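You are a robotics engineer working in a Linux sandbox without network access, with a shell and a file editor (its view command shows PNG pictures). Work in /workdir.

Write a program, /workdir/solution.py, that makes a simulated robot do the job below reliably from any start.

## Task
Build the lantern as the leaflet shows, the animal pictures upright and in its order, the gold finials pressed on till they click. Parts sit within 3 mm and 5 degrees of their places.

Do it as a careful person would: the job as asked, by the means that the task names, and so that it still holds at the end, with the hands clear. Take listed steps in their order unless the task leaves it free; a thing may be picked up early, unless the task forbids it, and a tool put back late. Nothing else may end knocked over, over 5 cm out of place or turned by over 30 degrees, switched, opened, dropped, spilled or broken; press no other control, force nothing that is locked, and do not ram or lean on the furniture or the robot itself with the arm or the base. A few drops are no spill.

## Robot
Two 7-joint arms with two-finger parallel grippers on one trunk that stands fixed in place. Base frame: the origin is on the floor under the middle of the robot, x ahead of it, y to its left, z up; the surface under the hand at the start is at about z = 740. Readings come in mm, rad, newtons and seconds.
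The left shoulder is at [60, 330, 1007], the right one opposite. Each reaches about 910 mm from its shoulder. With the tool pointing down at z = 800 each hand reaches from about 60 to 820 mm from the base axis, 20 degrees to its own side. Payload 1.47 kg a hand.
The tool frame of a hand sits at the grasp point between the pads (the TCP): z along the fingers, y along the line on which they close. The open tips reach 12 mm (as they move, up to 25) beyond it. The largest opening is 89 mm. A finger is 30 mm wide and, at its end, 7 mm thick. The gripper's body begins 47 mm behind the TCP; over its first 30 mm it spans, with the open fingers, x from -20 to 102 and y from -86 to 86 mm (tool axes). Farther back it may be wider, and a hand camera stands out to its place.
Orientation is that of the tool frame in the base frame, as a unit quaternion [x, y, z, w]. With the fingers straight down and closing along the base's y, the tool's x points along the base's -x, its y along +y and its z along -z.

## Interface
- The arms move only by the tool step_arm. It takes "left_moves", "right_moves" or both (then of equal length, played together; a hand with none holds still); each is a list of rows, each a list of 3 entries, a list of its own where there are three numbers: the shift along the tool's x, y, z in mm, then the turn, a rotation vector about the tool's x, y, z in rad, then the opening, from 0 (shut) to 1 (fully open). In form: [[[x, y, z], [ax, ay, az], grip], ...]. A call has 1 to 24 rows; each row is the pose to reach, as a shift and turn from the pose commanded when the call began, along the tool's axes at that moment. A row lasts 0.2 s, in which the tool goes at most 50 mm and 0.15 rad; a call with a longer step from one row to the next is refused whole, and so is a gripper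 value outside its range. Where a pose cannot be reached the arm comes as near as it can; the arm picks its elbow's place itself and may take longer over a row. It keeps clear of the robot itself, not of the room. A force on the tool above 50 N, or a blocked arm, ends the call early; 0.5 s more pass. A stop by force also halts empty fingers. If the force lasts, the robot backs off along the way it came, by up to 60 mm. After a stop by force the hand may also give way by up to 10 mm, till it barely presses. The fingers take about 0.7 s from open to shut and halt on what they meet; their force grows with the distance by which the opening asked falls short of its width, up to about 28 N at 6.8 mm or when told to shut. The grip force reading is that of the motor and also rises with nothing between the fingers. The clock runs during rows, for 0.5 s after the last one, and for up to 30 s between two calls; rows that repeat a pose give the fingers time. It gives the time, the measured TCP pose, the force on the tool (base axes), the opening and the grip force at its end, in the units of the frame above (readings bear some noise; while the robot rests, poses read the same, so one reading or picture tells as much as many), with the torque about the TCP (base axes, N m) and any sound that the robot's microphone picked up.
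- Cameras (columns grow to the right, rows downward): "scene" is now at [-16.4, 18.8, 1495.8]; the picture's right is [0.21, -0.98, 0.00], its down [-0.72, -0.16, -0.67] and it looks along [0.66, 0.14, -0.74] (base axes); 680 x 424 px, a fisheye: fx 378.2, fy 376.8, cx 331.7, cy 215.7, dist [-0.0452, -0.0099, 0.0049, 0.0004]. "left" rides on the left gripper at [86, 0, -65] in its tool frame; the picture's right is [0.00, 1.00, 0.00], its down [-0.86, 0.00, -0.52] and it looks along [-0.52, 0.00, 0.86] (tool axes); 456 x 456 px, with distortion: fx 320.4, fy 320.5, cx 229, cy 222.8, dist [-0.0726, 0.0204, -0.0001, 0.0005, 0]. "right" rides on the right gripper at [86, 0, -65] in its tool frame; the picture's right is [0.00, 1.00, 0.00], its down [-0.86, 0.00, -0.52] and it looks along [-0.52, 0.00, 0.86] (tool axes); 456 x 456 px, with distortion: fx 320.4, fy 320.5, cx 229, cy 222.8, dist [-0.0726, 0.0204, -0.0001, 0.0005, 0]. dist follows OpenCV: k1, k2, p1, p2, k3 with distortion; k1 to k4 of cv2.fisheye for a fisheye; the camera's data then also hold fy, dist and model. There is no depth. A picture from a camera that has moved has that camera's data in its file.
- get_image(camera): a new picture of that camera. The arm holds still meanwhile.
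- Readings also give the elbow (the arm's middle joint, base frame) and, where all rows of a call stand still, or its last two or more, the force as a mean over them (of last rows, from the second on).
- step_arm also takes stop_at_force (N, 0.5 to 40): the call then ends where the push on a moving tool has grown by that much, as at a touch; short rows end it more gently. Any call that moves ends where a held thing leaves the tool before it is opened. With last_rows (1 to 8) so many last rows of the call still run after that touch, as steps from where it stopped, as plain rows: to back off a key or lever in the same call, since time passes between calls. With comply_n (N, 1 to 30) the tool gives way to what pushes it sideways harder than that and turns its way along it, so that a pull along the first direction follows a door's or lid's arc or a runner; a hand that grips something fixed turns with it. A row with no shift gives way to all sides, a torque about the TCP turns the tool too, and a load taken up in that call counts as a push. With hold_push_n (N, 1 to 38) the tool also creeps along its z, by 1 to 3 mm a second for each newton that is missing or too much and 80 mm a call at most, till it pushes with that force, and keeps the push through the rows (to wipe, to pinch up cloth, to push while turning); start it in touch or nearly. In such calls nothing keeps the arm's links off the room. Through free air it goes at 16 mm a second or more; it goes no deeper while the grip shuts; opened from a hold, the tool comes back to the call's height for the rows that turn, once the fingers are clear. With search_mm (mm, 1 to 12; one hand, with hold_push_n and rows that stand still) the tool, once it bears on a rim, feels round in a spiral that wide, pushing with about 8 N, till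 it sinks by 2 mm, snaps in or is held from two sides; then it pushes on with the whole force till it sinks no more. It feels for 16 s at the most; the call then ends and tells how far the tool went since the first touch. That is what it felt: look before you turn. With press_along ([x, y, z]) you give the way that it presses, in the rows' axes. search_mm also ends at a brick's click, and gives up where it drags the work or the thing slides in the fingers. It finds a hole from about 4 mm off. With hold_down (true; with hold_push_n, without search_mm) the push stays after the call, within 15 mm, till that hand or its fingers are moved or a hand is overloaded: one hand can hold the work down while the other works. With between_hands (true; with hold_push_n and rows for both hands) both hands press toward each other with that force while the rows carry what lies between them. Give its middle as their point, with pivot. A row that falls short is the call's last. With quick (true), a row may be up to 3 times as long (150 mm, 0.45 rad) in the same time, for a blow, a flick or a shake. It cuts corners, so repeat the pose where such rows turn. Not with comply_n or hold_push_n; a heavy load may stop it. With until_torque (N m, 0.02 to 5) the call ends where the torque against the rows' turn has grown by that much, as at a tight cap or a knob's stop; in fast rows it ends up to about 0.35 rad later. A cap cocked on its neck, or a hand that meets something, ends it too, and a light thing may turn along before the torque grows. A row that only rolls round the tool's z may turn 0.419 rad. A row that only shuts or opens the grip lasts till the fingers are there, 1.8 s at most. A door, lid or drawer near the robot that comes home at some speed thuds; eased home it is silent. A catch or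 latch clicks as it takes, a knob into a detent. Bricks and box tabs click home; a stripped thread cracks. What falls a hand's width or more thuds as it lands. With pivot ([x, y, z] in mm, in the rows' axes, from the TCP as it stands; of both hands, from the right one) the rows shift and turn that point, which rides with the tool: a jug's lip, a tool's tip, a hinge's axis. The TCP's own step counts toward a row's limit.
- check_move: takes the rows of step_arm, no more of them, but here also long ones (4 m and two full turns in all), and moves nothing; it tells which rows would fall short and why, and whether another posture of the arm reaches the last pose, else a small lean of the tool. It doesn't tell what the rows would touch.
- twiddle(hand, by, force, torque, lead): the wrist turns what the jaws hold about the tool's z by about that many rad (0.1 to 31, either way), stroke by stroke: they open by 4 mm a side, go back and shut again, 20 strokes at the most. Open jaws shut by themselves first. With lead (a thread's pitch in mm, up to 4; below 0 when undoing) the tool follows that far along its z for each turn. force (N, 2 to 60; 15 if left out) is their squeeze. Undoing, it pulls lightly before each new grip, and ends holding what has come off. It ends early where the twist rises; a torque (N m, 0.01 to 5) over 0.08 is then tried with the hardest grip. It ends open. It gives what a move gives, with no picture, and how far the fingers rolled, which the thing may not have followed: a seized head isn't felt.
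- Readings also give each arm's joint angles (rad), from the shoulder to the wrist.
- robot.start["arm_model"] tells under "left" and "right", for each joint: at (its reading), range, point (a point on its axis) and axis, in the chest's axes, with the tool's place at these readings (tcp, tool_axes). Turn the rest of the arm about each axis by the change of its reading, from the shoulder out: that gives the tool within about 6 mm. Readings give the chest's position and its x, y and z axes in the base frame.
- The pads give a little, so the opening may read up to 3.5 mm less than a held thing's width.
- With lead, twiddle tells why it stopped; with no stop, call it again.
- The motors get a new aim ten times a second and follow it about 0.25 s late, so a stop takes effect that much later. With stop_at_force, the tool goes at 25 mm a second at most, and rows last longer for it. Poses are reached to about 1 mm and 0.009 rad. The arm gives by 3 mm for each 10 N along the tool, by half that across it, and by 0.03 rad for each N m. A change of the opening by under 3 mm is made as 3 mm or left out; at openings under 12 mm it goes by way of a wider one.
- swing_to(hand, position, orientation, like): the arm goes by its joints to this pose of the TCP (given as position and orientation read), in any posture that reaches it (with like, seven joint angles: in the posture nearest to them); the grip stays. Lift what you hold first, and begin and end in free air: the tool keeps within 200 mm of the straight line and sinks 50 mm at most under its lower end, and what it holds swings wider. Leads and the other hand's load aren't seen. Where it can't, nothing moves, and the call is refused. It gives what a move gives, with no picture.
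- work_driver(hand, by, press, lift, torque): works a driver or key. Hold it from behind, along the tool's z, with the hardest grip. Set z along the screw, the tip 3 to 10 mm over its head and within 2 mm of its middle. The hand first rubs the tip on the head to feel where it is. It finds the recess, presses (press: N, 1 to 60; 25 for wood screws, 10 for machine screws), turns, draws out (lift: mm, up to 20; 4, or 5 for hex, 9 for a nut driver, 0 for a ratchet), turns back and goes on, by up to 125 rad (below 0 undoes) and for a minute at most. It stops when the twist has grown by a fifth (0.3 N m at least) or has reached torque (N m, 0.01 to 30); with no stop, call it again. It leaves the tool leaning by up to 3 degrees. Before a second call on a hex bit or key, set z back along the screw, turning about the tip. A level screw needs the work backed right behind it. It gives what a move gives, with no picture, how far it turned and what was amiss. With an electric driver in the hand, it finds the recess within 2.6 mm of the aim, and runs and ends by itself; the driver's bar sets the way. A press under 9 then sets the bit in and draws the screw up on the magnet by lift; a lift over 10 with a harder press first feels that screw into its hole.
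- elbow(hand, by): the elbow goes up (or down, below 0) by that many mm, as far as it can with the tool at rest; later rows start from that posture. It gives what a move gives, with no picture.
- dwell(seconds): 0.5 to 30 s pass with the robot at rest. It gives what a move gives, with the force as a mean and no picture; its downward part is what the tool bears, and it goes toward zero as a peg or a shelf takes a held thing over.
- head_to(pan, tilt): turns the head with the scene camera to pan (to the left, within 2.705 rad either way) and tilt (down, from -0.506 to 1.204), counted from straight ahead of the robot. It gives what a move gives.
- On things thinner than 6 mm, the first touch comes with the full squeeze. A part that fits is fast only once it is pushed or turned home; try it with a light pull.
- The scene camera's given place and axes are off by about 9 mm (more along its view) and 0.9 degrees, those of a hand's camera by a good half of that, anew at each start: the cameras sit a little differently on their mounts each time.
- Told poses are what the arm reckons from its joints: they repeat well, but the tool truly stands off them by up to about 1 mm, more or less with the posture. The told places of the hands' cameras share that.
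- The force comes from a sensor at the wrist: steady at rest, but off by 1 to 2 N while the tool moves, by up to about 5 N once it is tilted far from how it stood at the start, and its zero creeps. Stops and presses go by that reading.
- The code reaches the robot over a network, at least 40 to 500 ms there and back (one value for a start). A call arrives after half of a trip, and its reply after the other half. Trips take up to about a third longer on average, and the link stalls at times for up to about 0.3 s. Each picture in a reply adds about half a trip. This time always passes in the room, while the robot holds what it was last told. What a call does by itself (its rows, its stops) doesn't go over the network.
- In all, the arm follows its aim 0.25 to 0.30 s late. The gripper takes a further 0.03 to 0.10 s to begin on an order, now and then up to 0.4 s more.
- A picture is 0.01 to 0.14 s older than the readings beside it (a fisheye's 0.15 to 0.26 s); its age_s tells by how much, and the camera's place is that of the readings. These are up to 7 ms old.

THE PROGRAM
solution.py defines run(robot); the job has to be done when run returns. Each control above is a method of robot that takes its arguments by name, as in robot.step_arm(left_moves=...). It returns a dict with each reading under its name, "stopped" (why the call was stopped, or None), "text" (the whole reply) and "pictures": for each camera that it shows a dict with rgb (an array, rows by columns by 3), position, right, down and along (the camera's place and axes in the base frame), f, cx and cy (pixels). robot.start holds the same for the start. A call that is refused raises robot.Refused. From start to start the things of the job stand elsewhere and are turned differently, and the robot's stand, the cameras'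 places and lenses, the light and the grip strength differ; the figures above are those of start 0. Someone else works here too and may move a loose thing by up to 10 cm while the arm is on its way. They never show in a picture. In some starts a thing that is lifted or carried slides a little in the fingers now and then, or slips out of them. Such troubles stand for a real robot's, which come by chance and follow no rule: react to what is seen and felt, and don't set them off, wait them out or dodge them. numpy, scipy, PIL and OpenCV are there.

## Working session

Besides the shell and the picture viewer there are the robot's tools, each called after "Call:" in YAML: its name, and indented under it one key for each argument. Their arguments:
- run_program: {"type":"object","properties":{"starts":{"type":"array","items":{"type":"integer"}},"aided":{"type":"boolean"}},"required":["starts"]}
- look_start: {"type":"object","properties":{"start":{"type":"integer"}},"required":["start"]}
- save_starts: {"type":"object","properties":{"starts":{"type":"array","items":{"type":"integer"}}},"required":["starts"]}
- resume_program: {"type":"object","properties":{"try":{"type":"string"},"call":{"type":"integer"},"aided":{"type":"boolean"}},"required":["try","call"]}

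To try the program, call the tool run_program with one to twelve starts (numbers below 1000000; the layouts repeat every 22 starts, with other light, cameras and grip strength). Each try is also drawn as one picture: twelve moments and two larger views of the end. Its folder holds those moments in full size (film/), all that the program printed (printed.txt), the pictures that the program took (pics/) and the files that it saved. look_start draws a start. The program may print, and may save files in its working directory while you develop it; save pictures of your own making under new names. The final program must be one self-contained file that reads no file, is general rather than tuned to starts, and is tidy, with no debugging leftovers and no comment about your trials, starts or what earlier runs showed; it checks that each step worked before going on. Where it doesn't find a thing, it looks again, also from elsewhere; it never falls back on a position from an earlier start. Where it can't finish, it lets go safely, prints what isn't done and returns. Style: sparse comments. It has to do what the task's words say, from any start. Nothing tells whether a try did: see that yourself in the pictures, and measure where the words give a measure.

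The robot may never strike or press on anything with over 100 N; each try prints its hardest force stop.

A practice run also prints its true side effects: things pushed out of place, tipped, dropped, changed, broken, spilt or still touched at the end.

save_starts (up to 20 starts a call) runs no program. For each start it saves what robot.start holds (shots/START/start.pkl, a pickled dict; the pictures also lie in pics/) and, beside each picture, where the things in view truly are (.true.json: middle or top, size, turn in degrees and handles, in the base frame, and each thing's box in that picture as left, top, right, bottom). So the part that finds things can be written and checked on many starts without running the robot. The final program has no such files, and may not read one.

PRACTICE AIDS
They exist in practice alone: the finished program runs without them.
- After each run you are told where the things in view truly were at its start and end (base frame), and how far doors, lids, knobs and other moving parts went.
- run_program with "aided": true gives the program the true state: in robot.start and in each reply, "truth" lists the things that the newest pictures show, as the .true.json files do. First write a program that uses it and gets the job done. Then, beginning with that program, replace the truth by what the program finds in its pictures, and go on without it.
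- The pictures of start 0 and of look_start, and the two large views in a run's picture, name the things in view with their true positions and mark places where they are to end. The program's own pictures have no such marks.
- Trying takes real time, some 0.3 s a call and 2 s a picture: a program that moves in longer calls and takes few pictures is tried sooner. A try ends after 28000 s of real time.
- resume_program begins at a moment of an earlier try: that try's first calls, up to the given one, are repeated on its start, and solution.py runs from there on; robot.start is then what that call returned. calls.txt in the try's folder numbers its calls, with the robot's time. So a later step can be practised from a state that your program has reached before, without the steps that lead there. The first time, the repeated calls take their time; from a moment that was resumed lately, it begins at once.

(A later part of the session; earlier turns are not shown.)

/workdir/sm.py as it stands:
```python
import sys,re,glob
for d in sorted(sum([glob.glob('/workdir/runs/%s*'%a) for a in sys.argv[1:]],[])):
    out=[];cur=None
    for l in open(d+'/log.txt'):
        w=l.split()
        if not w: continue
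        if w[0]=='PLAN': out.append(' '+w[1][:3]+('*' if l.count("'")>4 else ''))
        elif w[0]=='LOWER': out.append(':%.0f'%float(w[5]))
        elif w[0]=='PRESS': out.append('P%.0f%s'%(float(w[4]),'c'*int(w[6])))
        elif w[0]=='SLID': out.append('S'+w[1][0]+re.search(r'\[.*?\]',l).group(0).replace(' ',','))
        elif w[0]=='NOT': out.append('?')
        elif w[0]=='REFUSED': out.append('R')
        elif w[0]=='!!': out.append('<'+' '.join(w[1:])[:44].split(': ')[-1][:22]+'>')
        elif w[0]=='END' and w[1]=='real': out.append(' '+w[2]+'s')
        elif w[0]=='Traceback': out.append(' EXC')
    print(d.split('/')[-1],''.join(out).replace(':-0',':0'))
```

Call:
run_program:
  starts: [4409,4411,4414,4415,4416,4419]
  aided: false

```text
start 4409: the program ran to its end; ended at 1365 s after 733 calls; force stops 0; side effects: none; picture: runs/037_start4409/film.png
truly, at the start (base frame, mm): electric candle middle [430.0, -212.0, 778.0], turned -99.0 degrees; grooved post middle [751.0, 362.0, 828.0], turned -97.0 degrees; grooved post middle [745.0, 313.0, 828.0], turned -97.0 degrees; grooved post middle [740.0, 263.0, 828.0], turned -97.0 degrees; grooved post middle [734.0, 214.0, 828.0], turned -97.0 degrees; rabbit pane middle [660.0, 641.0, 794.0], turned -93.0 degrees; fret rail middle [571.0, -122.0, 751.0], turned -71.0 degrees; dog pane middle [654.0, 521.0, 794.0], turned -93.0 degrees; fret rail middle [641.0, -155.0, 751.0], turned -89.0 degrees; cat pane middle [731.0, -89.0, 794.0], turned -75.0 degrees; fret rail middle [739.0, 107.0, 751.0], turned -46.0 degrees; bear pane middle [762.0, -205.0, 794.0], turned -75.0 degrees; fret rail middle [524.0, -182.0, 751.0], turned 92.0 degrees; top frame middle [501.0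, 365.0, 761.0], turned -75.0 degrees; lantern roof middle [408.0, 530.0, 770.0], turned 66.0 degrees; gold finial middle [633.0, -342.0, 749.0], turned -173.0 degrees
truly, at the end (base frame, mm): grooved post middle [538.0, 98.0, 830.0], turned -90.0 degrees; grooved post middle [538.0, 202.0, 830.0], turned 180.0 degrees; grooved post middle [642.0, 202.0, 830.0], turned -180.0 degrees; grooved post middle [643.0, 98.0, 830.0], turned -90.0 degrees; rabbit pane middle [538.0, 150.0, 816.0], turned -90.0 degrees; fret rail middle [538.0, 150.0, 875.0], turned 90.0 degrees; top frame middle [591.0, 150.0, 892.0], turned 180.0 degrees; lantern roof middle [591.0, 149.0, 920.0], turned 0.0 degrees; gold finial middle [642.0, 202.0, 910.0], turned 104.0 degrees; gold finial middle [538.0, 202.0, 910.0], turned 136.0 degrees; gold finial middle [538.0, 98.0, 910.0], turned -90.0 degrees; gold finial middle [643.0, 98.0, 910.0], turned 15.0 degrees
post: it does not go in
bear: it lies otherwise than it seemed
finial: it lies otherwise than it seemed
finial: it lies otherwise than it seemed
finial: the fingers missed it
finial: it went astray
the lantern is built

start 4411: the program ran to its end; ended at 1307 s after 630 calls; force stops 0; side effects: ln finial0 is still touched; picture: runs/037_start4411/film.png
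truly, at the start (base frame, mm): electric candle middle [750.0, 160.0, 778.0], turned 81.0 degrees; grooved post middle [750.0, 387.0, 828.0], turned -95.0 degrees; grooved post middle [746.0, 337.0, 828.0], turned -95.0 degrees; grooved post middle [742.0, 287.0, 828.0], turned -95.0 degrees; grooved post middle [738.0, 238.0, 828.0], turned -95.0 degrees; rabbit pane middle [678.0, 645.0, 794.0], turned -82.0 degrees; fret rail middle [817.0, -236.0, 751.0], turned 142.0 degrees; dog pane middle [694.0, 526.0, 794.0], turned -82.0 degrees; fret rail middle [483.0, -258.0, 751.0], turned -27.0 degrees; cat pane middle [704.0, -122.0, 794.0], turned -105.0 degrees; fret rail middle [789.0, -46.0, 751.0], turned 66.0 degrees; bear pane middle [672.0, -238.0, 794.0], turned -105.0 degrees; fret rail middle [491.0, -42.0, 751.0], turned 126.0 degrees; top frame middle [483.0, 347.0, 761.0], turned -84.0 degrees; lantern roof middle [577.0, 478.0, 770.0], turned 89.0 degrees; gold finial middle [711.0, 93.0, 749.0], turned 168.0 degrees
truly, at the end (base frame, mm): grooved post middle [538.0, 98.0, 830.0], turned -90.0 degrees; grooved post middle [538.0, 202.0, 830.0], turned -180.0 degrees; grooved post middle [642.0, 98.0, 830.0], turned 180.0 degrees; rabbit pane middle [538.0, 150.0, 816.0], turned -90.0 degrees; dog pane middle [590.0, 98.0, 816.0], turned 0.0 degrees; fret rail middle [590.0, 98.0, 875.0], turned 180.0 degrees; cat pane middle [642.0, 150.0, 816.0], turned -90.0 degrees; fret rail middle [642.0, 150.0, 875.0], turned 90.0 degrees; fret rail middle [538.0, 149.0, 875.0], turned 89.0 degrees; top frame middle [590.0, 150.0, 892.0], turned 0.0 degrees; gold finial middle [711.0, 92.0, 824.0], turned 80.0 degrees; gold finial middle [642.0, 98.0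, 910.0], turned -108.0 degrees; gold finial middle [539.0, 202.0, 910.0], turned 152.0 degrees; lantern plinth middle [590.0, 150.0, 754.0], turned -90.0 degrees; leaflet middle [944.0, 124.0, 873.0], turned -92.0 degrees; post holder middle [744.0, 312.0, 753.0], turned -95.0 degrees
rail: the fingers missed it
rail: the fingers missed it
rail: the fingers missed it
finial: it lies otherwise than it seemed
finial: there is no place to put it down
finial: no grip reaches it
finial: there is no place to put it down
finial: no grip reaches it
finial: there is no place to put it down
finial: no grip reaches it
finial: there is no place to put it down
finial: no grip reaches it
finial: there is no place to put it down
finial: no grip reaches it
giving up: no grip reaches it
left arm: there is no place to put it down
not built in: 1 x finial, 1 x roof

start 4414: the program ran to its end; ended at 1252 s after 649 calls; force stops 0; side effects: none; picture: runs/037_start4414/film.png
truly, at the start (base frame, mm): electric candle middle [664.0, -337.0, 778.0], turned -30.0 degrees; grooved post middle [727.0, 334.0, 828.0], turned -69.0 degrees; grooved post middle [745.0, 287.0, 828.0], turned -69.0 degrees; grooved post middle [763.0, 240.0, 828.0], turned -69.0 degrees; grooved post middle [780.0, 193.0, 828.0], turned -69.0 degrees; rabbit pane middle [693.0, 614.0, 794.0], turned -111.0 degrees; fret rail middle [709.0, 40.0, 751.0], turned -79.0 degrees; dog pane middle [651.0, 502.0, 794.0], turned -111.0 degrees; fret rail middle [437.0, -207.0, 751.0], turned -116.0 degrees; cat pane middle [713.0, -100.0, 794.0], turned -90.0 degrees; fret rail middle [807.0, 58.0, 751.0], turned 101.0 degrees; bear pane middle [713.0, -220.0, 794.0], turned -90.0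 degrees; fret rail middle [433.0, -28.0, 751.0], turned 95.0 degrees; top frame middle [509.0, 337.0, 761.0], turned -90.0 degrees; lantern roof middle [398.0, 512.0, 770.0], turned -58.0 degrees; gold finial middle [522.0, -157.0, 749.0], turned -82.0 degrees
truly, at the end (base frame, mm): grooved post middle [642.0, 202.0, 830.0], turned 180.0 degrees; grooved post middle [642.0, 98.0, 830.0], turned 0.0 degrees; grooved post middle [538.0, 202.0, 830.0], turned 0.0 degrees; grooved post middle [538.0, 98.0, 830.0], turned -90.0 degrees; rabbit pane middle [539.0, 150.0, 816.0], turned -90.0 degrees; fret rail middle [709.0, 40.0, 751.0], turned -79.0 degrees; dog pane middle [590.0, 98.0, 816.0], turned -1.0 degrees; fret rail middle [437.0, -207.0, 751.0], turned -116.0 degrees; cat pane middle [642.0, 150.0, 816.0], turned 90.0 degrees; fret rail middle [807.0, 58.0, 751.0], turned 101.0 degrees; bear pane middle [512.0, -2.0, 741.0], turned -90.0 degrees; fret rail middle [433.0, -28.0, 751.0], turned 95.0 degrees; top frame middle [509.0, 337.0, 761.0], turned -90.0 degrees; lantern roof middle [398.0, 512.0, 770.0], turned -58.0 degrees; gold finial middle [522.0, -157.0, 749.0], turned -82.0 degrees; gold finial middle [630.0, -29.0, 749.0], turned 81.0 degrees
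cat: it went astray
bear: it went astray
bear: it lies otherwise than it seemed
bear: the fingers missed it
bear: it went astray
bear: it went astray
bear: it went astray
bear: it went astray
bear: it lies otherwise than it seemed
bear: it went astray
bear: it went astray
giving up: it went astray
not built in: 1 x bear, 4 x rail, 1 x frame, 4 x finial, 1 x roof

start 4415: the program ran to its end; ended at 1289 s after 676 calls; force stops 0; side effects: none; picture: runs/037_start4415/film.png
truly, at the start (base frame, mm): electric candle middle [649.0, -290.0, 778.0], turned -116.0 degrees; grooved post middle [730.0, 309.0, 828.0], turned -92.0 degrees; grooved post middle [729.0, 259.0, 828.0], turned -92.0 degrees; grooved post middle [727.0, 209.0, 828.0], turned -92.0 degrees; grooved post middle [726.0, 159.0, 828.0], turned -92.0 degrees; rabbit pane middle [677.0, 559.0, 794.0], turned -83.0 degrees; fret rail middle [787.0, -174.0, 751.0], turned -86.0 degrees; dog pane middle [691.0, 439.0, 794.0], turned -83.0 degrees; fret rail middle [523.0, -125.0, 751.0], turned -115.0 degrees; cat pane middle [727.0, -128.0, 794.0], turned -89.0 degrees; fret rail middle [426.0, 50.0, 751.0], turned -135.0 degrees; bear pane middle [729.0, -248.0, 794.0], turned -89.0 degrees; fret rail middle [584.0, -211.0, 751.0], turned -90.0 degrees; top frame middle [469.0, 276.0, 761.0], turned -87.0 degrees; lantern roof middle [563.0, 433.0, 770.0], turned -103.0 degrees; gold finial middle [620.0, -346.0, 749.0], turned -161.0 degrees
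truly, at the end (base frame, mm): grooved post middle [538.0, 152.0, 830.0], turned -180.0 degrees; grooved post middle [642.0, 48.0, 830.0], turned 180.0 degrees; grooved post middle [642.0, 152.0, 830.0], turned -180.0 degrees; grooved post middle [538.0, 48.0, 830.0], turned -90.0 degrees; rabbit pane middle [538.0, 99.0, 816.0], turned -90.0 degrees; fret rail middle [538.0, 99.0, 875.0], turned -90.0 degrees; cat pane middle [642.0, 100.0, 816.0], turned -90.0 degrees; top frame middle [590.0, 100.0, 892.0], turned -90.0 degrees; lantern roof middle [591.0, 100.0, 919.0], turned 180.0 degrees; gold finial middle [642.0, 152.0, 910.0], turned 106.0 degrees; gold finial middle [642.0, 48.0, 910.0], turned -105.0 degrees; gold finial middle [538.0, 152.0, 910.0], turned 121.0 degrees; gold finial middle [538.0, 48.0, 910.0], turned -152.0 degrees
rail: the fingers missed it
rail: the fingers missed it
rail: the fingers missed it
the lantern is built

start 4416: the program ran to its end; ended at 1172 s after 623 calls; force stops 0; side effects: none; picture: runs/037_start4416/film.png
truly, at the start (base frame, mm): electric candle middle [571.0, -233.0, 778.0], turned 98.0 degrees; grooved post middle [715.0, 305.0, 828.0], turned -104.0 degrees; grooved post middle [703.0, 257.0, 828.0], turned -104.0 degrees; grooved post middle [690.0, 208.0, 828.0], turned -104.0 degrees; grooved post middle [678.0, 160.0, 828.0], turned -104.0 degrees; rabbit pane middle [642.0, 587.0, 794.0], turned -87.0 degrees; fret rail middle [397.0, -97.0, 751.0], turned 23.0 degrees; dog pane middle [647.0, 467.0, 794.0], turned -87.0 degrees; fret rail middle [522.0, -62.0, 751.0], turned -117.0 degrees; cat pane middle [643.0, -169.0, 794.0], turned -82.0 degrees; fret rail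 middle [389.0, 162.0, 751.0], turned -69.0 degrees; bear pane middle [660.0, -288.0, 794.0], turned -82.0 degrees; fret rail middle [850.0, -191.0, 751.0], turned 82.0 degrees; top frame middle [512.0, 310.0, 761.0], turned -67.0 degrees; lantern roof middle [459.0, 620.0, 770.0], turned -48.0 degrees; gold finial middle [439.0, -370.0, 749.0], turned 133.0 degrees
truly, at the end (base frame, mm): grooved post middle [488.0, 48.0, 830.0], turned -180.0 degrees; grooved post middle [488.0, 152.0, 830.0], turned -179.0 degrees; grooved post middle [592.0, 48.0, 830.0], turned 180.0 degrees; grooved post middle [592.0, 152.0, 830.0], turned -178.0 degrees; rabbit pane middle [488.0, 100.0, 816.0], turned -90.0 degrees; fret rail middle [488.0, 100.0, 875.0], turned -90.0 degrees; top frame middle [540.0, 100.0, 892.0], turned 180.0 degrees; lantern roof middle [540.0, 100.0, 920.0], turned -90.0 degrees; gold finial middle [592.0, 152.0, 910.0], turned 63.0 degrees; gold finial middle [592.0, 48.0, 910.0], turned -73.0 degrees; gold finial middle [488.0, 48.0, 910.0], turned -135.0 degrees; gold finial middle [488.0, 152.0, 910.0], turned 135.0 degrees; pane stand middle [652.0, -228.0, 750.0], turned -82.0 degrees
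rail: the fingers met something on their way down
rail: it went astray
rail: the fingers met something on their way down
the lantern is built

start 4419: the program ran to its end; ended at 1341 s after 655 calls; force stops 0; side effects: none; picture: runs/037_start4419/film.png
truly, at the start (base frame, mm): electric candle middle [273.0, -143.0, 778.0], turned 108.0 degrees; grooved post middle [703.0, 292.0, 828.0], turned -78.0 degrees; grooved post middle [713.0, 243.0, 828.0], turned -78.0 degrees; grooved post middle [723.0, 194.0, 828.0], turned -78.0 degrees; grooved post middle [733.0, 145.0, 828.0], turned -78.0 degrees; rabbit pane middle [652.0, 563.0, 794.0], turned -92.0 degrees; fret rail middle [665.0, -86.0, 751.0], turned 39.0 degrees; dog pane middle [647.0, 443.0, 794.0], turned -92.0 degrees; fret rail middle [411.0, -258.0, 751.0], turned -91.0 degrees; cat pane middle [663.0, -200.0, 794.0], turned -90.0 degrees; fret rail middle [554.0, -254.0, 751.0], turned -89.0 degrees; bear pane middle [663.0, -320.0, 794.0], turned -90.0 degrees; fret rail middle [471.0, -111.0, 751.0], turned 121.0 degrees; top frame middle [438.0, 221.0, 761.0], turned -86.0 degrees; lantern roof middle [387.0, 442.0, 770.0], turned 62.0 degrees; gold finial middle [393.0, 76.0, 749.0], turned 168.0 degrees
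truly, at the end (base frame, mm): grooved post middle [488.0, 102.0, 830.0], turned -180.0 degrees; grooved post middle [592.0, -2.0, 830.0], turned -180.0 degrees; grooved post middle [592.0, 102.0, 830.0], turned 180.0 degrees; grooved post middle [488.0, -2.0, 830.0], turned 0.0 degrees; rabbit pane middle [488.0, 49.0, 816.0], turned -90.0 degrees; fret rail middle [488.0, 49.0, 875.0], turned 90.0 degrees; top frame middle [540.0, 50.0, 892.0], turned -180.0 degrees; lantern roof middle [540.0, 50.0, 920.0], turned 0.0 degrees; gold finial middle [593.0, 102.0, 910.0], turned 59.0 degrees; gold finial middle [592.0, -2.0, 910.0], turned -62.0 degrees; gold finial middle [488.0, -3.0, 910.0], turned -151.0 degrees; gold finial middle [488.0, 102.0, 910.0], turned 134.0 degrees; pane stand middle [665.0, -260.0, 750.0], turned -90.0 degrees
rail: it went astray
the lantern is built
```

```bash
cd /workdir; python3 sm.py 037; echo; grep -n "lies otherwise" runs/037_start4411/log.txt; awk '/^PLAN finial/{n++} n>=4' runs/037_start4411/log.txt | cut -c1-160 | head -70
```

```text
037_start4409  can:0 pos:17SF[13.7,15.6]:17:17:17:17:17:17:17:17:16:17:17:17:17:17:17:16:17:16:17<it does not go in> pos:17SF[13.,,15.1]:17:17:17:17:17:17:17:17:15 pos:1 pos:0 pos:15SF[14.7,27.7]:15 rab:0 dog:0 cat*:-1 bea*<it lies otherwise than> bea*R:2 rai:0 rai:0 rai:0 rai:0 fra:0 fin<it lies otherwise than> finR:1P-0c fin:2P-1c fin<it lies otherwise than> fin*:0:2P-1c fin*<the fingers missed it> fin*<it went astray> fin:2P-1c roo:1<the lantern is built> 1744s
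037_start4411  can:-1 pos:15 pos:0 pos:14 pos:0 rab:0 dog:-1 cat*:0 bea*:1 rai:-1 rai:0 rai:0 rai<the fingers missed it> rai<the fingers missed it> rai<the fingers missed it> rai:0 fra:0 fin<it lies otherwise than> fin*:0:2P-0c fin*:0:4P-0c fin*:0:2P-0c fin*<there is no place to p><no grip reaches it><there is no place to p><no grip reaches it><there is no place to p><no grip reaches it><there is no place to p><no grip reaches it><there is no place to p><no grip reaches it><no grip reaches it><there is no place to p><1 x finial, 1 x roof> 1664s
037_start4414  can:5P-0 pos:14 pos:15 pos:15SF[13.7,20.5]:14:15 pos:15SF[14.9,22.,]:14 rab:7P-0 dog:0 cat*<it went astray> cat*:-11P0 bea*<it went astray> bea<it lies otherwise than> bea<the fingers missed it> bea<it went astray> bea<it went astray> bea<it went astray> bea<it went astray> bea<it lies otherwise than> bea<it went astray> bea<it went astray><it went astray><1 x bear, 4 x rail, 1 > 1368s
037_start4415  can:-1 pos:0 pos:0 pos:0 pos:0 rab:0 dog:0 cat:0 bea:0 rai:23:0 rai:0 rai<the fingers missed it> rai<the fingers missed it> rai<the fingers missed it> rai:0 rai:-1 fra:1 fin*:0:2P-1c fin*:0:3P-1c fin*:0:1P-1c fin*:0:1P-1c roo:1<the lantern is built> 1568s
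037_start4416  can:-1 pos:15 pos:15 pos:14 pos:15 rab:0 dog:0 cat:0 bea:0 rai:-1 rai:0 rai<the fingers met someth> rai<it went astray> rai:0 rai<the fingers met someth> rai:-2 fra:0 fin:2P1c fin:0P-0c fin*:0:1P-0c fin*:0:3P1c roo:1<the lantern is built> 1455s
037_start4419  can:0 pos:0 pos:15SF[13.3,17.6]:16:1 pos:14 pos:0 rab:6P-0 dog:5P-1 cat:0 bea:1 rai:0 rai<it went astray> rai:0 rai:0 rai:0 fra:0 fin:1P-1c fin*:0:2P-0c fin*:-2:1P-1c fin*:0:1P-0c roo:1<the lantern is built> 1605s

529:!! finial: it lies otherwise than it seemed
PLAN finial [699. -18.] -> [537. 203.] ['r4:1.3', 'r4:0.0', 'l5:0.0', 'l5:2.0'] 7s call 567 real 1416
   568 swing l 0  t1174 [ 516.4  429.2 1097.6] F [-0.2 -0.5 -0.4] g 0.0  
   569 swing l 0  t1176 [ 260.7  539.6 1099.6] F [-0.3 -0.3 -0.2] g 0.0  
   570 swing r 0  t1179 [ 600.9 -191.9 1030.8] F [ 1.   0.4 -0.4] g 28.3  
   571 swing r 0  t1181 [701.  -12.1 845.4] F [ 1.1  0.5 -1.5] g 28.3  
   572 step_ r 1  t1183 [701.2 -12.3 845.6] F [ 1.1  0.2 -1.1] g 33.6  
 look 83 right call 574
 FIT refine finial 0.91 58 moved [ 0.6 -0.6 -0. ] deg [ 0.8  0.  -0. ] swell -0.49 
 FIT refine finial 0.78 50 moved [ 0.3  0.  -0. ] deg [ 0.  0. -0.] swell -0.26 
   575 step_ r 3  t1186 [701.3 -13.6 832.5] F [ 1.1  0.3 -1.1] g 33.6  
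   576 step_ r 13 5 t1189 [701.9 -12.8 769.7] F [ 1.4  0.1 -1.1] g 33.6  
   577 step_ r 1  t1190 [701.9 -12.8 769.9] F [ 1.2  0.3 -1. ] g 18.1  
   578 step_ r 8  t1193 [702.6 -12.7 845.2] F [ 1.4  0.  -1.5] g 18.1  
   579 step_ r 2  t1195 [702.7 -13.4 905. ] F [ 1.1  0.4 -1.1] g 18.1  
   580 swing r 0  t1200 [392.7  -9.5 875.1] F [-0.5 -0.6  1.4] g 18.1  
   581 step_ r 2  t1201 [392.5  -9.6 815.1] F [-0.6 -0.7  1.3] g 18.1  
   582 step_ r 4  t1203 [392.6  -9.7 811.2] F [-0.6 -0.6  1.3] g 18.1  
   583 step_ r 24 3.5 t1209 [392.6  -8.8 779.5] F [-0.7 -0.5  1.2] g 18.1  
   584 step_ r 16 3.5 t1212 [392.9  -8.6 770. ] F [-0.5 -0.7  1.3] g 18.1 STOP 
 LOWER finial from 36 short 0.1 off [0.4 0.9]
   585 step_ r 1  t1213 [392.9  -8.7 770. ] F [-0.7 -0.8  1.1] g 27.9  
   586 step_ r 8  t1215 [392.8  -9.5 844.9] F [-0.6 -0.7  1.2] g 27.9  
   587 swing r 0  t1220 [ 399.4 -330.5 1099.6] F [0.3 0.  0.2] g 27.9  
   588 swing l 0  t1223 [ 407.7  438.8 1038.5] F [ 0.4 -0.4 -0.6] g 0.0  
   589 swing l 0  t1225 [478.1 220.5 951.5] F [ 0.6 -0.8 -0.4] g 0.0  
   590 swing l 0  t1227 [381.7 -27.3 841.9] F [ 0.8 -0.9 -0.8] g 0.0  
   591 step_ l 1  t1228 [381.6 -27.2 841.8] F [ 1.1 -0.9 -0.7] g 34.0  
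 look 84 left call 593
 FIT refine finial 0.91 60 moved [-0.7  2.4 -0. ] deg [-1.2  0.  -0. ] swell -0.53 
 FIT refine finial 0.87 59 moved [-0.4  0.2 -0. ] deg [-1.1  0.  -0. ] swell -0.39 
   594 step_ l 2  t1232 [381.3 -26.6 829.7] F [ 0.9 -1.1 -0.6] g 34.0  
   595 step_ l 13 5 t1235 [381.5 -25.  767.7] F [ 1.1 -1.1 -0.7] g 34.0  
   596 step_ l 1  t1236 [381.5 -25.3 767.9] F [ 0.9 -1.3 -0.4] g 17.2  
   597 step_ l 8  t1238 [381.7 -24.9 842.4] F [ 1.  -0.9 -0.9] g 17.2  
   598 swing l 0  t1240 [435.8  66.  890.8] F [ 0.3 -0.3 -0.6] g 17.2  
   599 swing l 0  t1242 [ 523.4  216.9 1020.5] F [-0.4 -0.1 -0.4] g 17.2  
   600 step_ l 2  t1243 [524.3 216.2 961.4] F [ 0.  -0.5 -0.7] g 17.2  
 look 85 left call 602
 LANTERN 0.68 271 [ 0.7 -0.3  0.5] 0.25 deg swell 0.08 -> [589.7 150.8] 0.30
   603 step_ l 4  t1247 [523.3 215.8 956.6] F [ 0.1 -0.4 -0.8] g 17.2  
   604 step_ l 24 8 t1252 [524.5 215.2 926.6] F [ 0.1 -0.4 -0.7] g 17.2  
   605 step_ l 9 8 t1254 [525.6 215.5 926.2] F [-0.3 -0.3  0.1] g 17.2 STOP 
 LOWER finial from 28 short 1.6 off [ 2.  -0.4]
   606 step_ l 1  t1256 [524.  216.1 925.7] F [ 0.1 -0.1 -0.6] g 28.3  
   607 step_ l 8  t1258 [ 523.9  215.7 1000.9] F [ 0.1 -0.4 -0.6] g 28.3  
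   608 step_ l 1  t1259 [ 524.1  216.  1001.2] F [ 0.1 -0.2 -0.6] g 0.0  
   609 swing l 0  t1263 [537.5 202.2 987.1] F [ 0.1 -0.4 -0.5] g 0.0  
   610 step_ l 4  t1265 [537.7 202.  977.2] F [ 0.3 -0.5 -0.5] g 0.0  
   611 step_ l 16 3 t1268 [537.2 202.8 948.1] F [ 0.3 -0.3  0.2] g 0.0 STOP 
   612 step_ l 24 15 t1270 [540.  202.4 948. ] F [-0.1 -0.2  1.2] g 0.0 STOP 
   613 step_ l 4  t1272 [537.8 202.8 952. ] F [ 0.1 -0.3 -0.4] g 0.0  
   614 step_ l 6 3 t1274 [538.2 202.4 948.1] F [ 0.2 -0.3  0. ] g 0.0 STOP 
   615 step_ l 24 25 t1276 [541.  202.1 947. ] F [-0.2  0.   1.1] g 0.0 STOP heard: snap | stopped in row 11 (left hand): the force on the tool changed by as mu
   616 step_ l 4  t1278 [537.9 202.5 952.3] F [ 0.1 -0.3 -0.3] g 0.0  
   617 step_ l 6 3 t1280 [538.  202.3 946.9] F [ 0.2 -0.2  0.4] g 0.0 STOP 
   618 step_ l 8  t1282 [536.9 202.5 997.2] F [ 0.2 -0.4 -0.5] g 0.0  
 PRESS finial left height -0.1 clicks 1
 look 86 left call 620
 LANTERN 0.77 344 [-0.6 -0.4  0.1] -0.43 deg swell 0.00 -> [589.1 150.4] -0.13
PLAN finial [698.  96.] -> [537.  99.] ['l0:12.5', 'l0:0.0', 'l5:0.0', 'l5:2.0'] 5s call 620 real 1556
   621 swing l 0  t1291 [ 621.   154.2 1001.4] F [ 0.  -0.3 -0.6] g 0.0  
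   622 swing l 0  t1294 [672.2 104.1 974.9] F [ 0.2 -0.2 -0.4] g 0.0  
   623 step_ l 4  t1295 [708.5  90.6 845. ] F [ 0.1 -0.1 -1. ] g 0.0  
   624 step_ l 1  t1297 [708.4  90.6 844.9] F [ 0.3 -0.4 -0.4] g 34.0  
 look 87 left call 626
 FIT refine finial 0.90 60 moved [ 0.9 -0.3 -0. ] deg [-5.3 -0.  -0. ] swell -0.62 
 FIT refine finial 0.88 59 moved [-0.3 -0.  -0. ] deg [-1.1  0.  -0. ] swell -0.54 
   627 step_ l 2  t1300 [709.5  90.5 834.1] F [ 0.3 -0.4 -0.3] g 34.0  
   628 step_ l 13 5 t1303 [708.5  91.1 769. ] F [ 0.4 -0.5 -0.1] g 34.0  
   629 step_ l 1  t1304 [708.5  91.1 769. ] F [ 0.3 -0.5 -0.3] g 22.1  
```

```bash
cd /workdir && awk '/^PLAN cat/{p=1} p' runs/037_start4414/log.txt | cut -c1-170 | grep -v "LANTERN" | awk '/^PLAN bear/{b++} b<3 || !/^   /' | head -190
```

```text
PLAN cat [ 712. -102.] -> [643. 150.] ['l9:2.4', 'l9:0.0', 'r9:0.0', 'r9:0.0', 'l2:0.5', 'l2:0.8'] 3s call 264 real 661
   265 swing l 0  t540 [666.3 -58.8 970.3] F [-0.4 -0.7 -0.3] g 14.0  
   266 step_ l 2  t542 [666.4 -58.4 910.5] F [-0.4 -0.6  0. ] g 14.0  
   267 step_ l 1  t543 [666.5 -58.5 909.5] F [-0.3 -0.5  0.1] g 28.0  
 look 45 left call 269
   270 step_ l 2  t546 [666.9 -58.4 969.2] F [-0.3 -0.3  0.2] g 28.0  
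   271 swing l 0  t548 [711.5 -58.3 909.9] F [-0.8 -0.5  0.2] g 28.0  
 look 46 left call 273
 FIT refine cat 0.81 277 moved [ 2.8  1.6 -0.2] deg [-3.2 -0.  -0.6] swell -0.75 
 FIT refine cat 0.68 262 moved [0.2 0.6 0. ] deg [-0.2 -0.   0.6] swell 0.01 
   274 step_ l 3  t551 [717.9 -56.4 898.4] F [-0.4 -1.1  0.6] g 28.0  
   275 step_ l 13 5 t555 [717.5 -56.9 834.3] F [-0.6 -0.4  0.3] g 28.0  
   276 step_ l 1  t556 [717.2 -57.  834.5] F [-1.4 -0.4  0.5] g 3.1  
   277 step_ l 8  t558 [717.  -56.  908.7] F [-0.1 -0.2 -0.1] g 3.1  
   278 swing l 0  t561 [ 576.7  -29.4 1007.6] F [-0.3 -0.6 -0.4] g 3.1  
   279 swing l 0  t563 [ 401.    43.4 1008.6] F [-0.7 -0.6 -0.5] g 3.1  
   280 swing r 0  t567 [ 356.2  -43.8 1083.6] F [ 0.2 -0.2  1. ] g 49.3  
   281 step_ r 1  t568 [ 356.3  -44.1 1083.6] F [0.2 0.1 0.7] g 28.0  
 look 47 right call 283
   284 swing r 0  t572 [ 400.9  -44.  1083.1] F [0.1 0.  0. ] g 28.0  
 look 48 right call 286
 FIT refine cat 0.48 176 moved [-1.8  1.2 -6. ] deg [ 0.2 -0.3  0.7] swell -0.35 
 FIT refine cat 0.40 142 moved [0.2 0.1 0.1] deg [0. 0. 0.] swell -0.07 
!! cat: it went astray
PLAN cat [401.   0.] -> [643. 150.] ['l13:0.0', 'l13:0.0', 'r9:0.0', 'r9:0.0', 'l2:0.5', 'l2:0.8'] 1s call 286 real 701
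   287 swing r 0  t578 [ 400.1 -330.7 1100.3] F [-0.1  0.   0.2] g 28.0  
   288 swing r 0  t582 [ 355.9  -43.3 1083.7] F [0.4 0.  0.8] g 28.0  
 look 49 right call 290
   291 swing r 0  t585 [ 401.4  -43.8 1083.7] F [0.6 0.  0.8] g 28.0  
 look 50 right call 293
 FIT refine cat 0.46 169 moved [-2.1  1.3 -4.4] deg [-0.  -0.2  0.9] swell -0.41 
 FIT refine cat 0.46 219 moved [ 0.2  0.  -0. ] deg [ 0. -0.  0.] swell -0.16 
   294 step_ r 3  t588 [ 399.3  -42.1 1067.7] F [0.2 0.  0.8] g 28.0  
   295 step_ r 13 5 t592 [ 399.4  -42.5 1003.5] F [0.4 0.  1. ] g 28.0  
   296 step_ r 1  t593 [ 400.4  -42.8 1003.6] F [2.7 1.  0.5] g 3.1  
   297 step_ l 1  t595 [ 400.2   42.6 1008.6] F [-0.8 -0.3  0. ] g 28.0  
   298 step_ l 8  t598 [ 400.2   96.4 1061.4] F [-0.6 -0.2 -0.1] g 28.0  
   299 step_ r 8  t600 [ 399.8  -43.6 1078.1] F [0.1 0.1 0.2] g 3.1  
   300 swing l 0  t602 [ 408.4  335.4 1072. ] F [-0.6 -0.2 -0.1] g 28.0  
   301 swing l 0  t604 [ 259.7  539.7 1100.1] F [-0.3 -0.3  0. ] g 28.0  
   302 swing r 0  t606 [ 460.1  -44.2 1007.7] F [0.1 0.1 0.5] g 3.1  
   303 swing l 0  t608 [ 443.   343.7 1105.7] F [-0.4 -0.2  0.3] g 28.0  
   304 swing l 0  t612 [ 415.7   10.7 1081.5] F [-0.4 -0.6  0.2] g 28.0  
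 look 51 left call 306
   307 swing l 0  t616 [ 459.6   10.  1081.8] F [-0.5 -0.2  0.3] g 28.0  
 look 52 left call 309
 FIT refine cat 0.66 221 moved [  2.8  -1.6 -12.6] deg [1.1 0.5 0.1] swell -0.27 
 FIT refine cat 0.58 207 moved [-0.1 -0.1  0.2] deg [-0. -0. -0.] swell 0.06 
   310 step_ l 5  t620 [ 461.     7.9 1058.2] F [-0.3 -0.3  0.2] g 28.0  
   311 step_ l 13 5 t623 [460.7   8.7 993.6] F [-0.2 -0.3  0.2] g 28.0  
   312 step_ l 1  t625 [460.6   9.1 993.8] F [-0.2 -0.4  0.5] g 3.1  
   313 step_ r 1  t626 [ 460.   -43.9 1008.1] F [0.  0.1 0.6] g 28.0  
   314 step_ r 8  t629 [ 460.2  -97.1 1061.2] F [0.1 0.1 0.6] g 28.0  
   315 step_ l 8  t631 [ 460.2    9.  1069.5] F [-0.1  0.   0.1] g 2.8  
   316 swing r 0  t634 [ 400.  -330.7 1100. ] F [0.1 0.  0.7] g 28.0  
   317 swing l 0  t640 [ 643.5  139.4 1080.6] F [-0.1 -0.6 -0.1] g 2.8  
   318 step_ l 2  t641 [ 642.9  139.4 1020.5] F [-0.3 -0.5  0.3] g 2.8  
 look 53 left call 320
   321 step_ l 4  t645 [ 644.1  140.3 1017. ] F [-0.3 -0.6 -0.2] g 2.8  
   322 step_ l 24 5 t650 [643.  140.8 956.4] F [ 0.1 -0.6 -0.2] g 2.8  
   323 step_ l 24 5 t656 [643.1 141.2 898.2] F [ 0.  -0.2  0.1] g 2.8  
   324 step_ l 22 5 t661 [643.  141.6 843.5] F [-0.2 -0.2  0. ] g 2.8  
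 LOWER cat from 157 short -10.7 off [-1.3  1.7]
   325 step_ l 1  t662 [643.  141.6 843.5] F [-0.5 -0.5  0.3] g 14.0  
   326 step_ l 8  t665 [642.4 141.9 918.1] F [-0.3 -0.3  0.1] g 14.0  
 look 54 left call 328
 FIT shows cat 0.83 76 moved [-0.5 -0.   0. ] deg [ 0.3  0.  -0. ] swell 0.00 
   329 step_ l 1  t668 [642.4 141.7 918.4] F [-0.2 -0.4  0.2] g 0.0  
   330 step_ l 2  t671 [643.3 142.4 978.2] F [-0.5 -0.4  0.3] g 0.0  
   331 swing l 0  t673 [643.5 150.5 928.8] F [-0.7 -0.5  0.2] g 0.0  
   332 step_ l 4  t675 [643.4 150.6 918.9] F [ 0.1 -0.6  0.1] g 0.0  
   333 step_ l 16 3 t678 [643.8 151.  888.8] F [-0.5 -0.4  0.6] g 0.0 STOP 
   334 step_ l 24 10 t680 [644.9 150.4 888.9] F [ 0.  -0.3  1. ] g 0.0 STOP 
   335 step_ l 4  t682 [641.9 151.4 893.3] F [-0.3 -0.4  0.2] g 0.0  
   336 step_ l 6 3 t684 [644.  150.7 889.2] F [-0.4 -0.3  0.3] g 0.0 STOP 
   337 step_ l 8  t686 [642.8 150.5 939. ] F [-0.2 -0.5  0. ] g 0.0  
 PRESS cat left height 0.2 clicks 0
 look 55 left call 339
PLAN bear [ 712. -221.] -> [591. 202.] ['r9:2.4', 'r9:0.0', 'l2:0.5', 'l2:0.8'] 1s call 339 real 852
   340 swing l 0  t692 [ 506.1  446.1 1065.6] F [-0.1 -0.4  0. ] g 0.0  
   341 swing l 0  t694 [ 260.   539.2 1099.8] F [0.2 0.  0. ] g 0.0  
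   342 swing r 0  t696 [ 540.1 -276.1 1028.4] F [0.2 0.1 0.6] g 28.0  
   343 swing r 0  t698 [ 666.6 -264.6  909.1] F [0.1 0.1 0. ] g 28.0  
 look 56 right call 345
   346 swing r 0  t701 [ 712.5 -264.   909.7] F [0.6 0.3 0.8] g 28.0  
 look 57 right call 348
 FIT refine bear 0.68 219 moved [ 1.9  2.9 -0.1] deg [-3.1  0.  -0.6] swell -0.17 
 FIT refine bear 0.74 263 moved [-0.  0. -0.] deg [ 0.1  0.  -0.3] swell -0.07 
   349 step_ r 3  t704 [ 714.8 -263.2  898. ] F [0.4 0.3 0.8] g 28.0  
   350 step_ r 13 5 t708 [ 715.1 -263.8  834.1] F [0.4 0.1 0.8] g 28.0  
   351 step_ r 1  t709 [ 714.9 -263.9  834.3] F [0.  0.2 1.1] g 2.8  
   352 step_ r 8  t712 [ 715.1 -264.2  908.6] F [0.4 0.4 0.2] g 3.1  
   353 swing r 0  t714 [ 612.9 -119.4  985.7] F [0.6 0.1 0.4] g 3.1  
   354 swing r 0  t715 [ 459.6  -44.7 1008. ] F [0.4 0.2 0.7] g 3.1  
   355 swing l 0  t719 [ 441.9  343.2 1105.1] F [-0.2 -0.4  0.2] g 0.0  
   356 swing l 0  t721 [ 414.2    9.4 1081.2] F [0.1 0.2 0.4] g 0.0  
   357 step_ l 1  t722 [ 413.7   10.5 1081.3] F [ 0.1 -0.3  0.5] g 28.0  
 look 58 left call 359
   360 swing l 0  t726 [ 459.6   10.1 1081.5] F [-0.2 -0.9 -0.3] g 28.0  
 look 59 left call 362
 FIT refine bear 0.80 296 moved [ 0.9 -1.1  0.3] deg [ 0.1 -0.1  0. ] swell -0.38 
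 FIT refine bear 0.89 404 moved [0.1 0.2 0.1] deg [0.  0.  0.1] swell -0.19 
   363 step_ l 2  t729 [ 460.9    8.5 1070.2] F [-0.3 -0.7 -0.1] g 28.0  
   364 step_ l 13 5 t732 [ 460.8    8.3 1006.5] F [-0.2 -0.6  0.1] g 28.0  
   365 step_ l 1  t734 [ 460.9    8.4 1006.5] F [ 0.6 -0.6  0.5] g 2.8  
   366 step_ r 1  t735 [ 460.1  -44.8 1008. ] F [0.5 0.2 0.8] g 28.0  
   367 step_ r 8  t738 [ 459.6  -97.3 1061.9] F [0.4 0.2 0.7] g 28.0  
   368 step_ l 8  t740 [ 460.6    8.1 1081.8] F [-0.4 -0.4  0.2] g 2.0  
   369 swing r 0  t741 [ 459.5  -96.8 1061.5] F [0.7 0.  0.7] g 28.0 stopped (left hand): the held thing left the tool; the commanded pose is now the measured one heard: 
!! bear: it went astray
   370 step_ r 1  t743 [ 459.6  -97.  1061.5] F [0.6 0.1 0.8] g 88.5  
   371 swing l 0  t746 [ 460.8  354.8 1111. ] F [-0.2 -0.8  0.1] g 0.0  
   372 swing l 0  t748 [ 259.4  539.7 1099.9] F [-0.1 -0.8  0.3] g 0.0  
   373 swing r 0  t754 [ 364.3 -126.2 1021.9] F [0.5 0.2 0.7] g 88.5  
 look 60 right call 375
   376 swing r 0  t758 [356.2 -74.9 995.8] F [0.4 0.1 0.4] g 88.5  
   377 swing r 0  t761 [ 360.3   57.5 1040.6] F [0.8 0.2 0.1] g 88.8  
 look 61 right call 379
 find bear [('0.09', 466, -10)]
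 find bear [('0.08', 464, -12)]
   380 swing r 0  t767 [ 450.4 -172.2 1067.4] F [0.3 0.  0.2] g 88.8  
   381 swing r 0  t769 [ 399.4 -329.3 1100.6] F [0.2 0.3 0.6] g 88.8  
 look 62 scene call 383
   384 step_ l 1  t772 [ 260.4  539.4 1100. ] F [ 0.  -0.8  0.3] g 88.8  
   385 swing l 0  t774 [ 395.4  564.6 1089.7] F [ 0.  -0.4  0.2] g 88.8  
 look 63 left call 387
   388 swing l 0  t779 [ 650.   544.9 1089.4] F [ 0.2 -0.7  0.5] g 88.8  
 look 64 left call 390
   391 swing l 0  t783 [ 687.8  233.3 1089.5] F [ 0.  -0.2  0.1] g 88.8  
 look 65 left call 393
   394 swing l 0  t787 [ 531.8  216.2 1127.3] F [ 0.  -0.4  0.5] g 88.8  
   395 swing l 0  t789 [ 389.9  220.6 1089.2] F [ 0.  -0.6  0.5] g 88.8  
 look 66 left call 397
   398 swing l 0  t792 [ 374.4  408.  1088.8] F [0.1 0.1 0.3] g 88.8  
   399 swing l 0  t794 [ 260.   540.1 1100. ] F [-0.3 -0.7  0.6] g 88.8  
   400 swing r 0  t797 [ 400.3 -224.  1089.6] F [ 0.9  0.2 -0.2] g 88.5  
 look 67 right call 402
   403 swing r 0  t800 [ 523.7 -208.5 1119.9] F [0.6 0.4 0.3] g 88.5  
   404 swing r 0  t803 [ 658.  -201.  1089.9] F [0.5 0.2 0.4] g 88.8  
 look 68 right call 406
 find bear [('0.14', 467, -6)]
 find bear [('0.13', 466, -6)]
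PLAN bear [467.  -6.] -> [591. 202.] ['l0:0.0', 'l0:0.0'] 0s call 406 real 969
   407 swing r 0  t814 [ 400.8 -329.5 1100.1] F [0.3 0.  0.6] g 88.5  
   408 swing l 0  t818 [ 466.6  341.6 1020.5] F [-0.4 -0.6  0.5] g 88.8  
   409 swing l 0  t820 [421.2  -5.2 899.8] F [-0.2 -0.5  0.5] g 88.8  
   410 step_ l 1  t822 [421.3  -4.7 899.9] F [-0.1 -0.7  0.6] g 28.3  
 look 69 left call 412
   413 swing l 0  t825 [466.8  -5.  899.7] F [-0.2 -0.6  0.3] g 28.3  
 look 70 left call 415
 FIT refine bear 0.35 148 moved [ 0.9  5.6 -0. ] deg [0.2 0.  0. ] swell 0.05 
 FIT refine bear 0.24 123 moved [ 0.3 -0.1  0. ] deg [-0.1 -0.  -0. ] swell -0.02 
 FIT refine bear 0.40 175 moved [ 0.9 10.3  0.2] deg [ 0.1  9.  -0.9] swell -0.00 
 FIT refine bear 0.45 207 moved [-0.  -0.1 -0.2] deg [-0.  -0.1 -0.8] swell 0.05 
!! bear: it lies otherwise than it seemed
PLAN bear [467.  -3.] -> [591. 202.] ['l2:1.4', 'l2:0.0'] 1s call 415 real 986
 look 71 left call 418
 look 72 left call 421
 FIT refine bear 0.29 125 moved [ 0.9  4.9 -0.8] deg [ 0.9 -0.   0.9] swell 0.02 
 FIT refine bear 0.26 163 moved [ 0.  -0.3  0. ] deg [0.3 0.  0.6] swell 0.01 
 FIT refine bear 0.31 131 moved [0.2 6.9 1.3] deg [ 0.2 10.  -2.3] swell 0.00 
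 FIT refine bear 0.47 187 moved [-0.2  0.3  1. ] deg [-0.5 -0.3  0. ] swell 0.04 
!! bear: the fingers missed it
 look 73 left call 430
 look 74 left call 433
 find bear [('0.12', 515, 44)]
 find bear [('0.13', 514, 35)]
PLAN bear [514.  35.] -> [591. 202.] ['l2:4.0', 'l2:0.0'] 1s call 433 real 1014
 look 75 left call 437
 look 76 left call 441
 FIT refine bear 0.22 89 moved [-1.6  2.4 -0.2] deg [ 5.4  0.  -0.2] swell 0.08 
 FIT refine bear 0.34 162 moved [ 0.2  0.6 -0. ] deg [-0.5  0.1  0.8] swell -0.01 
 FIT refine bear 0.36 130 moved [  2.7   3.  -26.8] deg [ 2.2 -1.5 -0.1] swell 0.17 
 FIT refine bear 0.29 146 moved [-0.   0.6 -0. ] deg [ 0.  -0.4  1.9] swell 0.02 
!! bear: it went astray
 look 77 left call 446
 look 78 left call 449
 find bear [('0.08', 479, -3)]
 find bear [('0.08', 516, -26)]
 look 79 scene call 453
 look 80 left call 456
 look 81 left call 459
 look 82 left call 462
 look 83 left call 466
 look 84 right call 471
 look 85 right call 475
 find bear [('0.14', 466, -6)]
 find bear [('0.13', 466, -6)]
PLAN bear [466.  -6.] -> [591. 202.] ['l0:0.0', 'l0:0.0'] 0s call 475 real 1084
 look 86 left call 481
```

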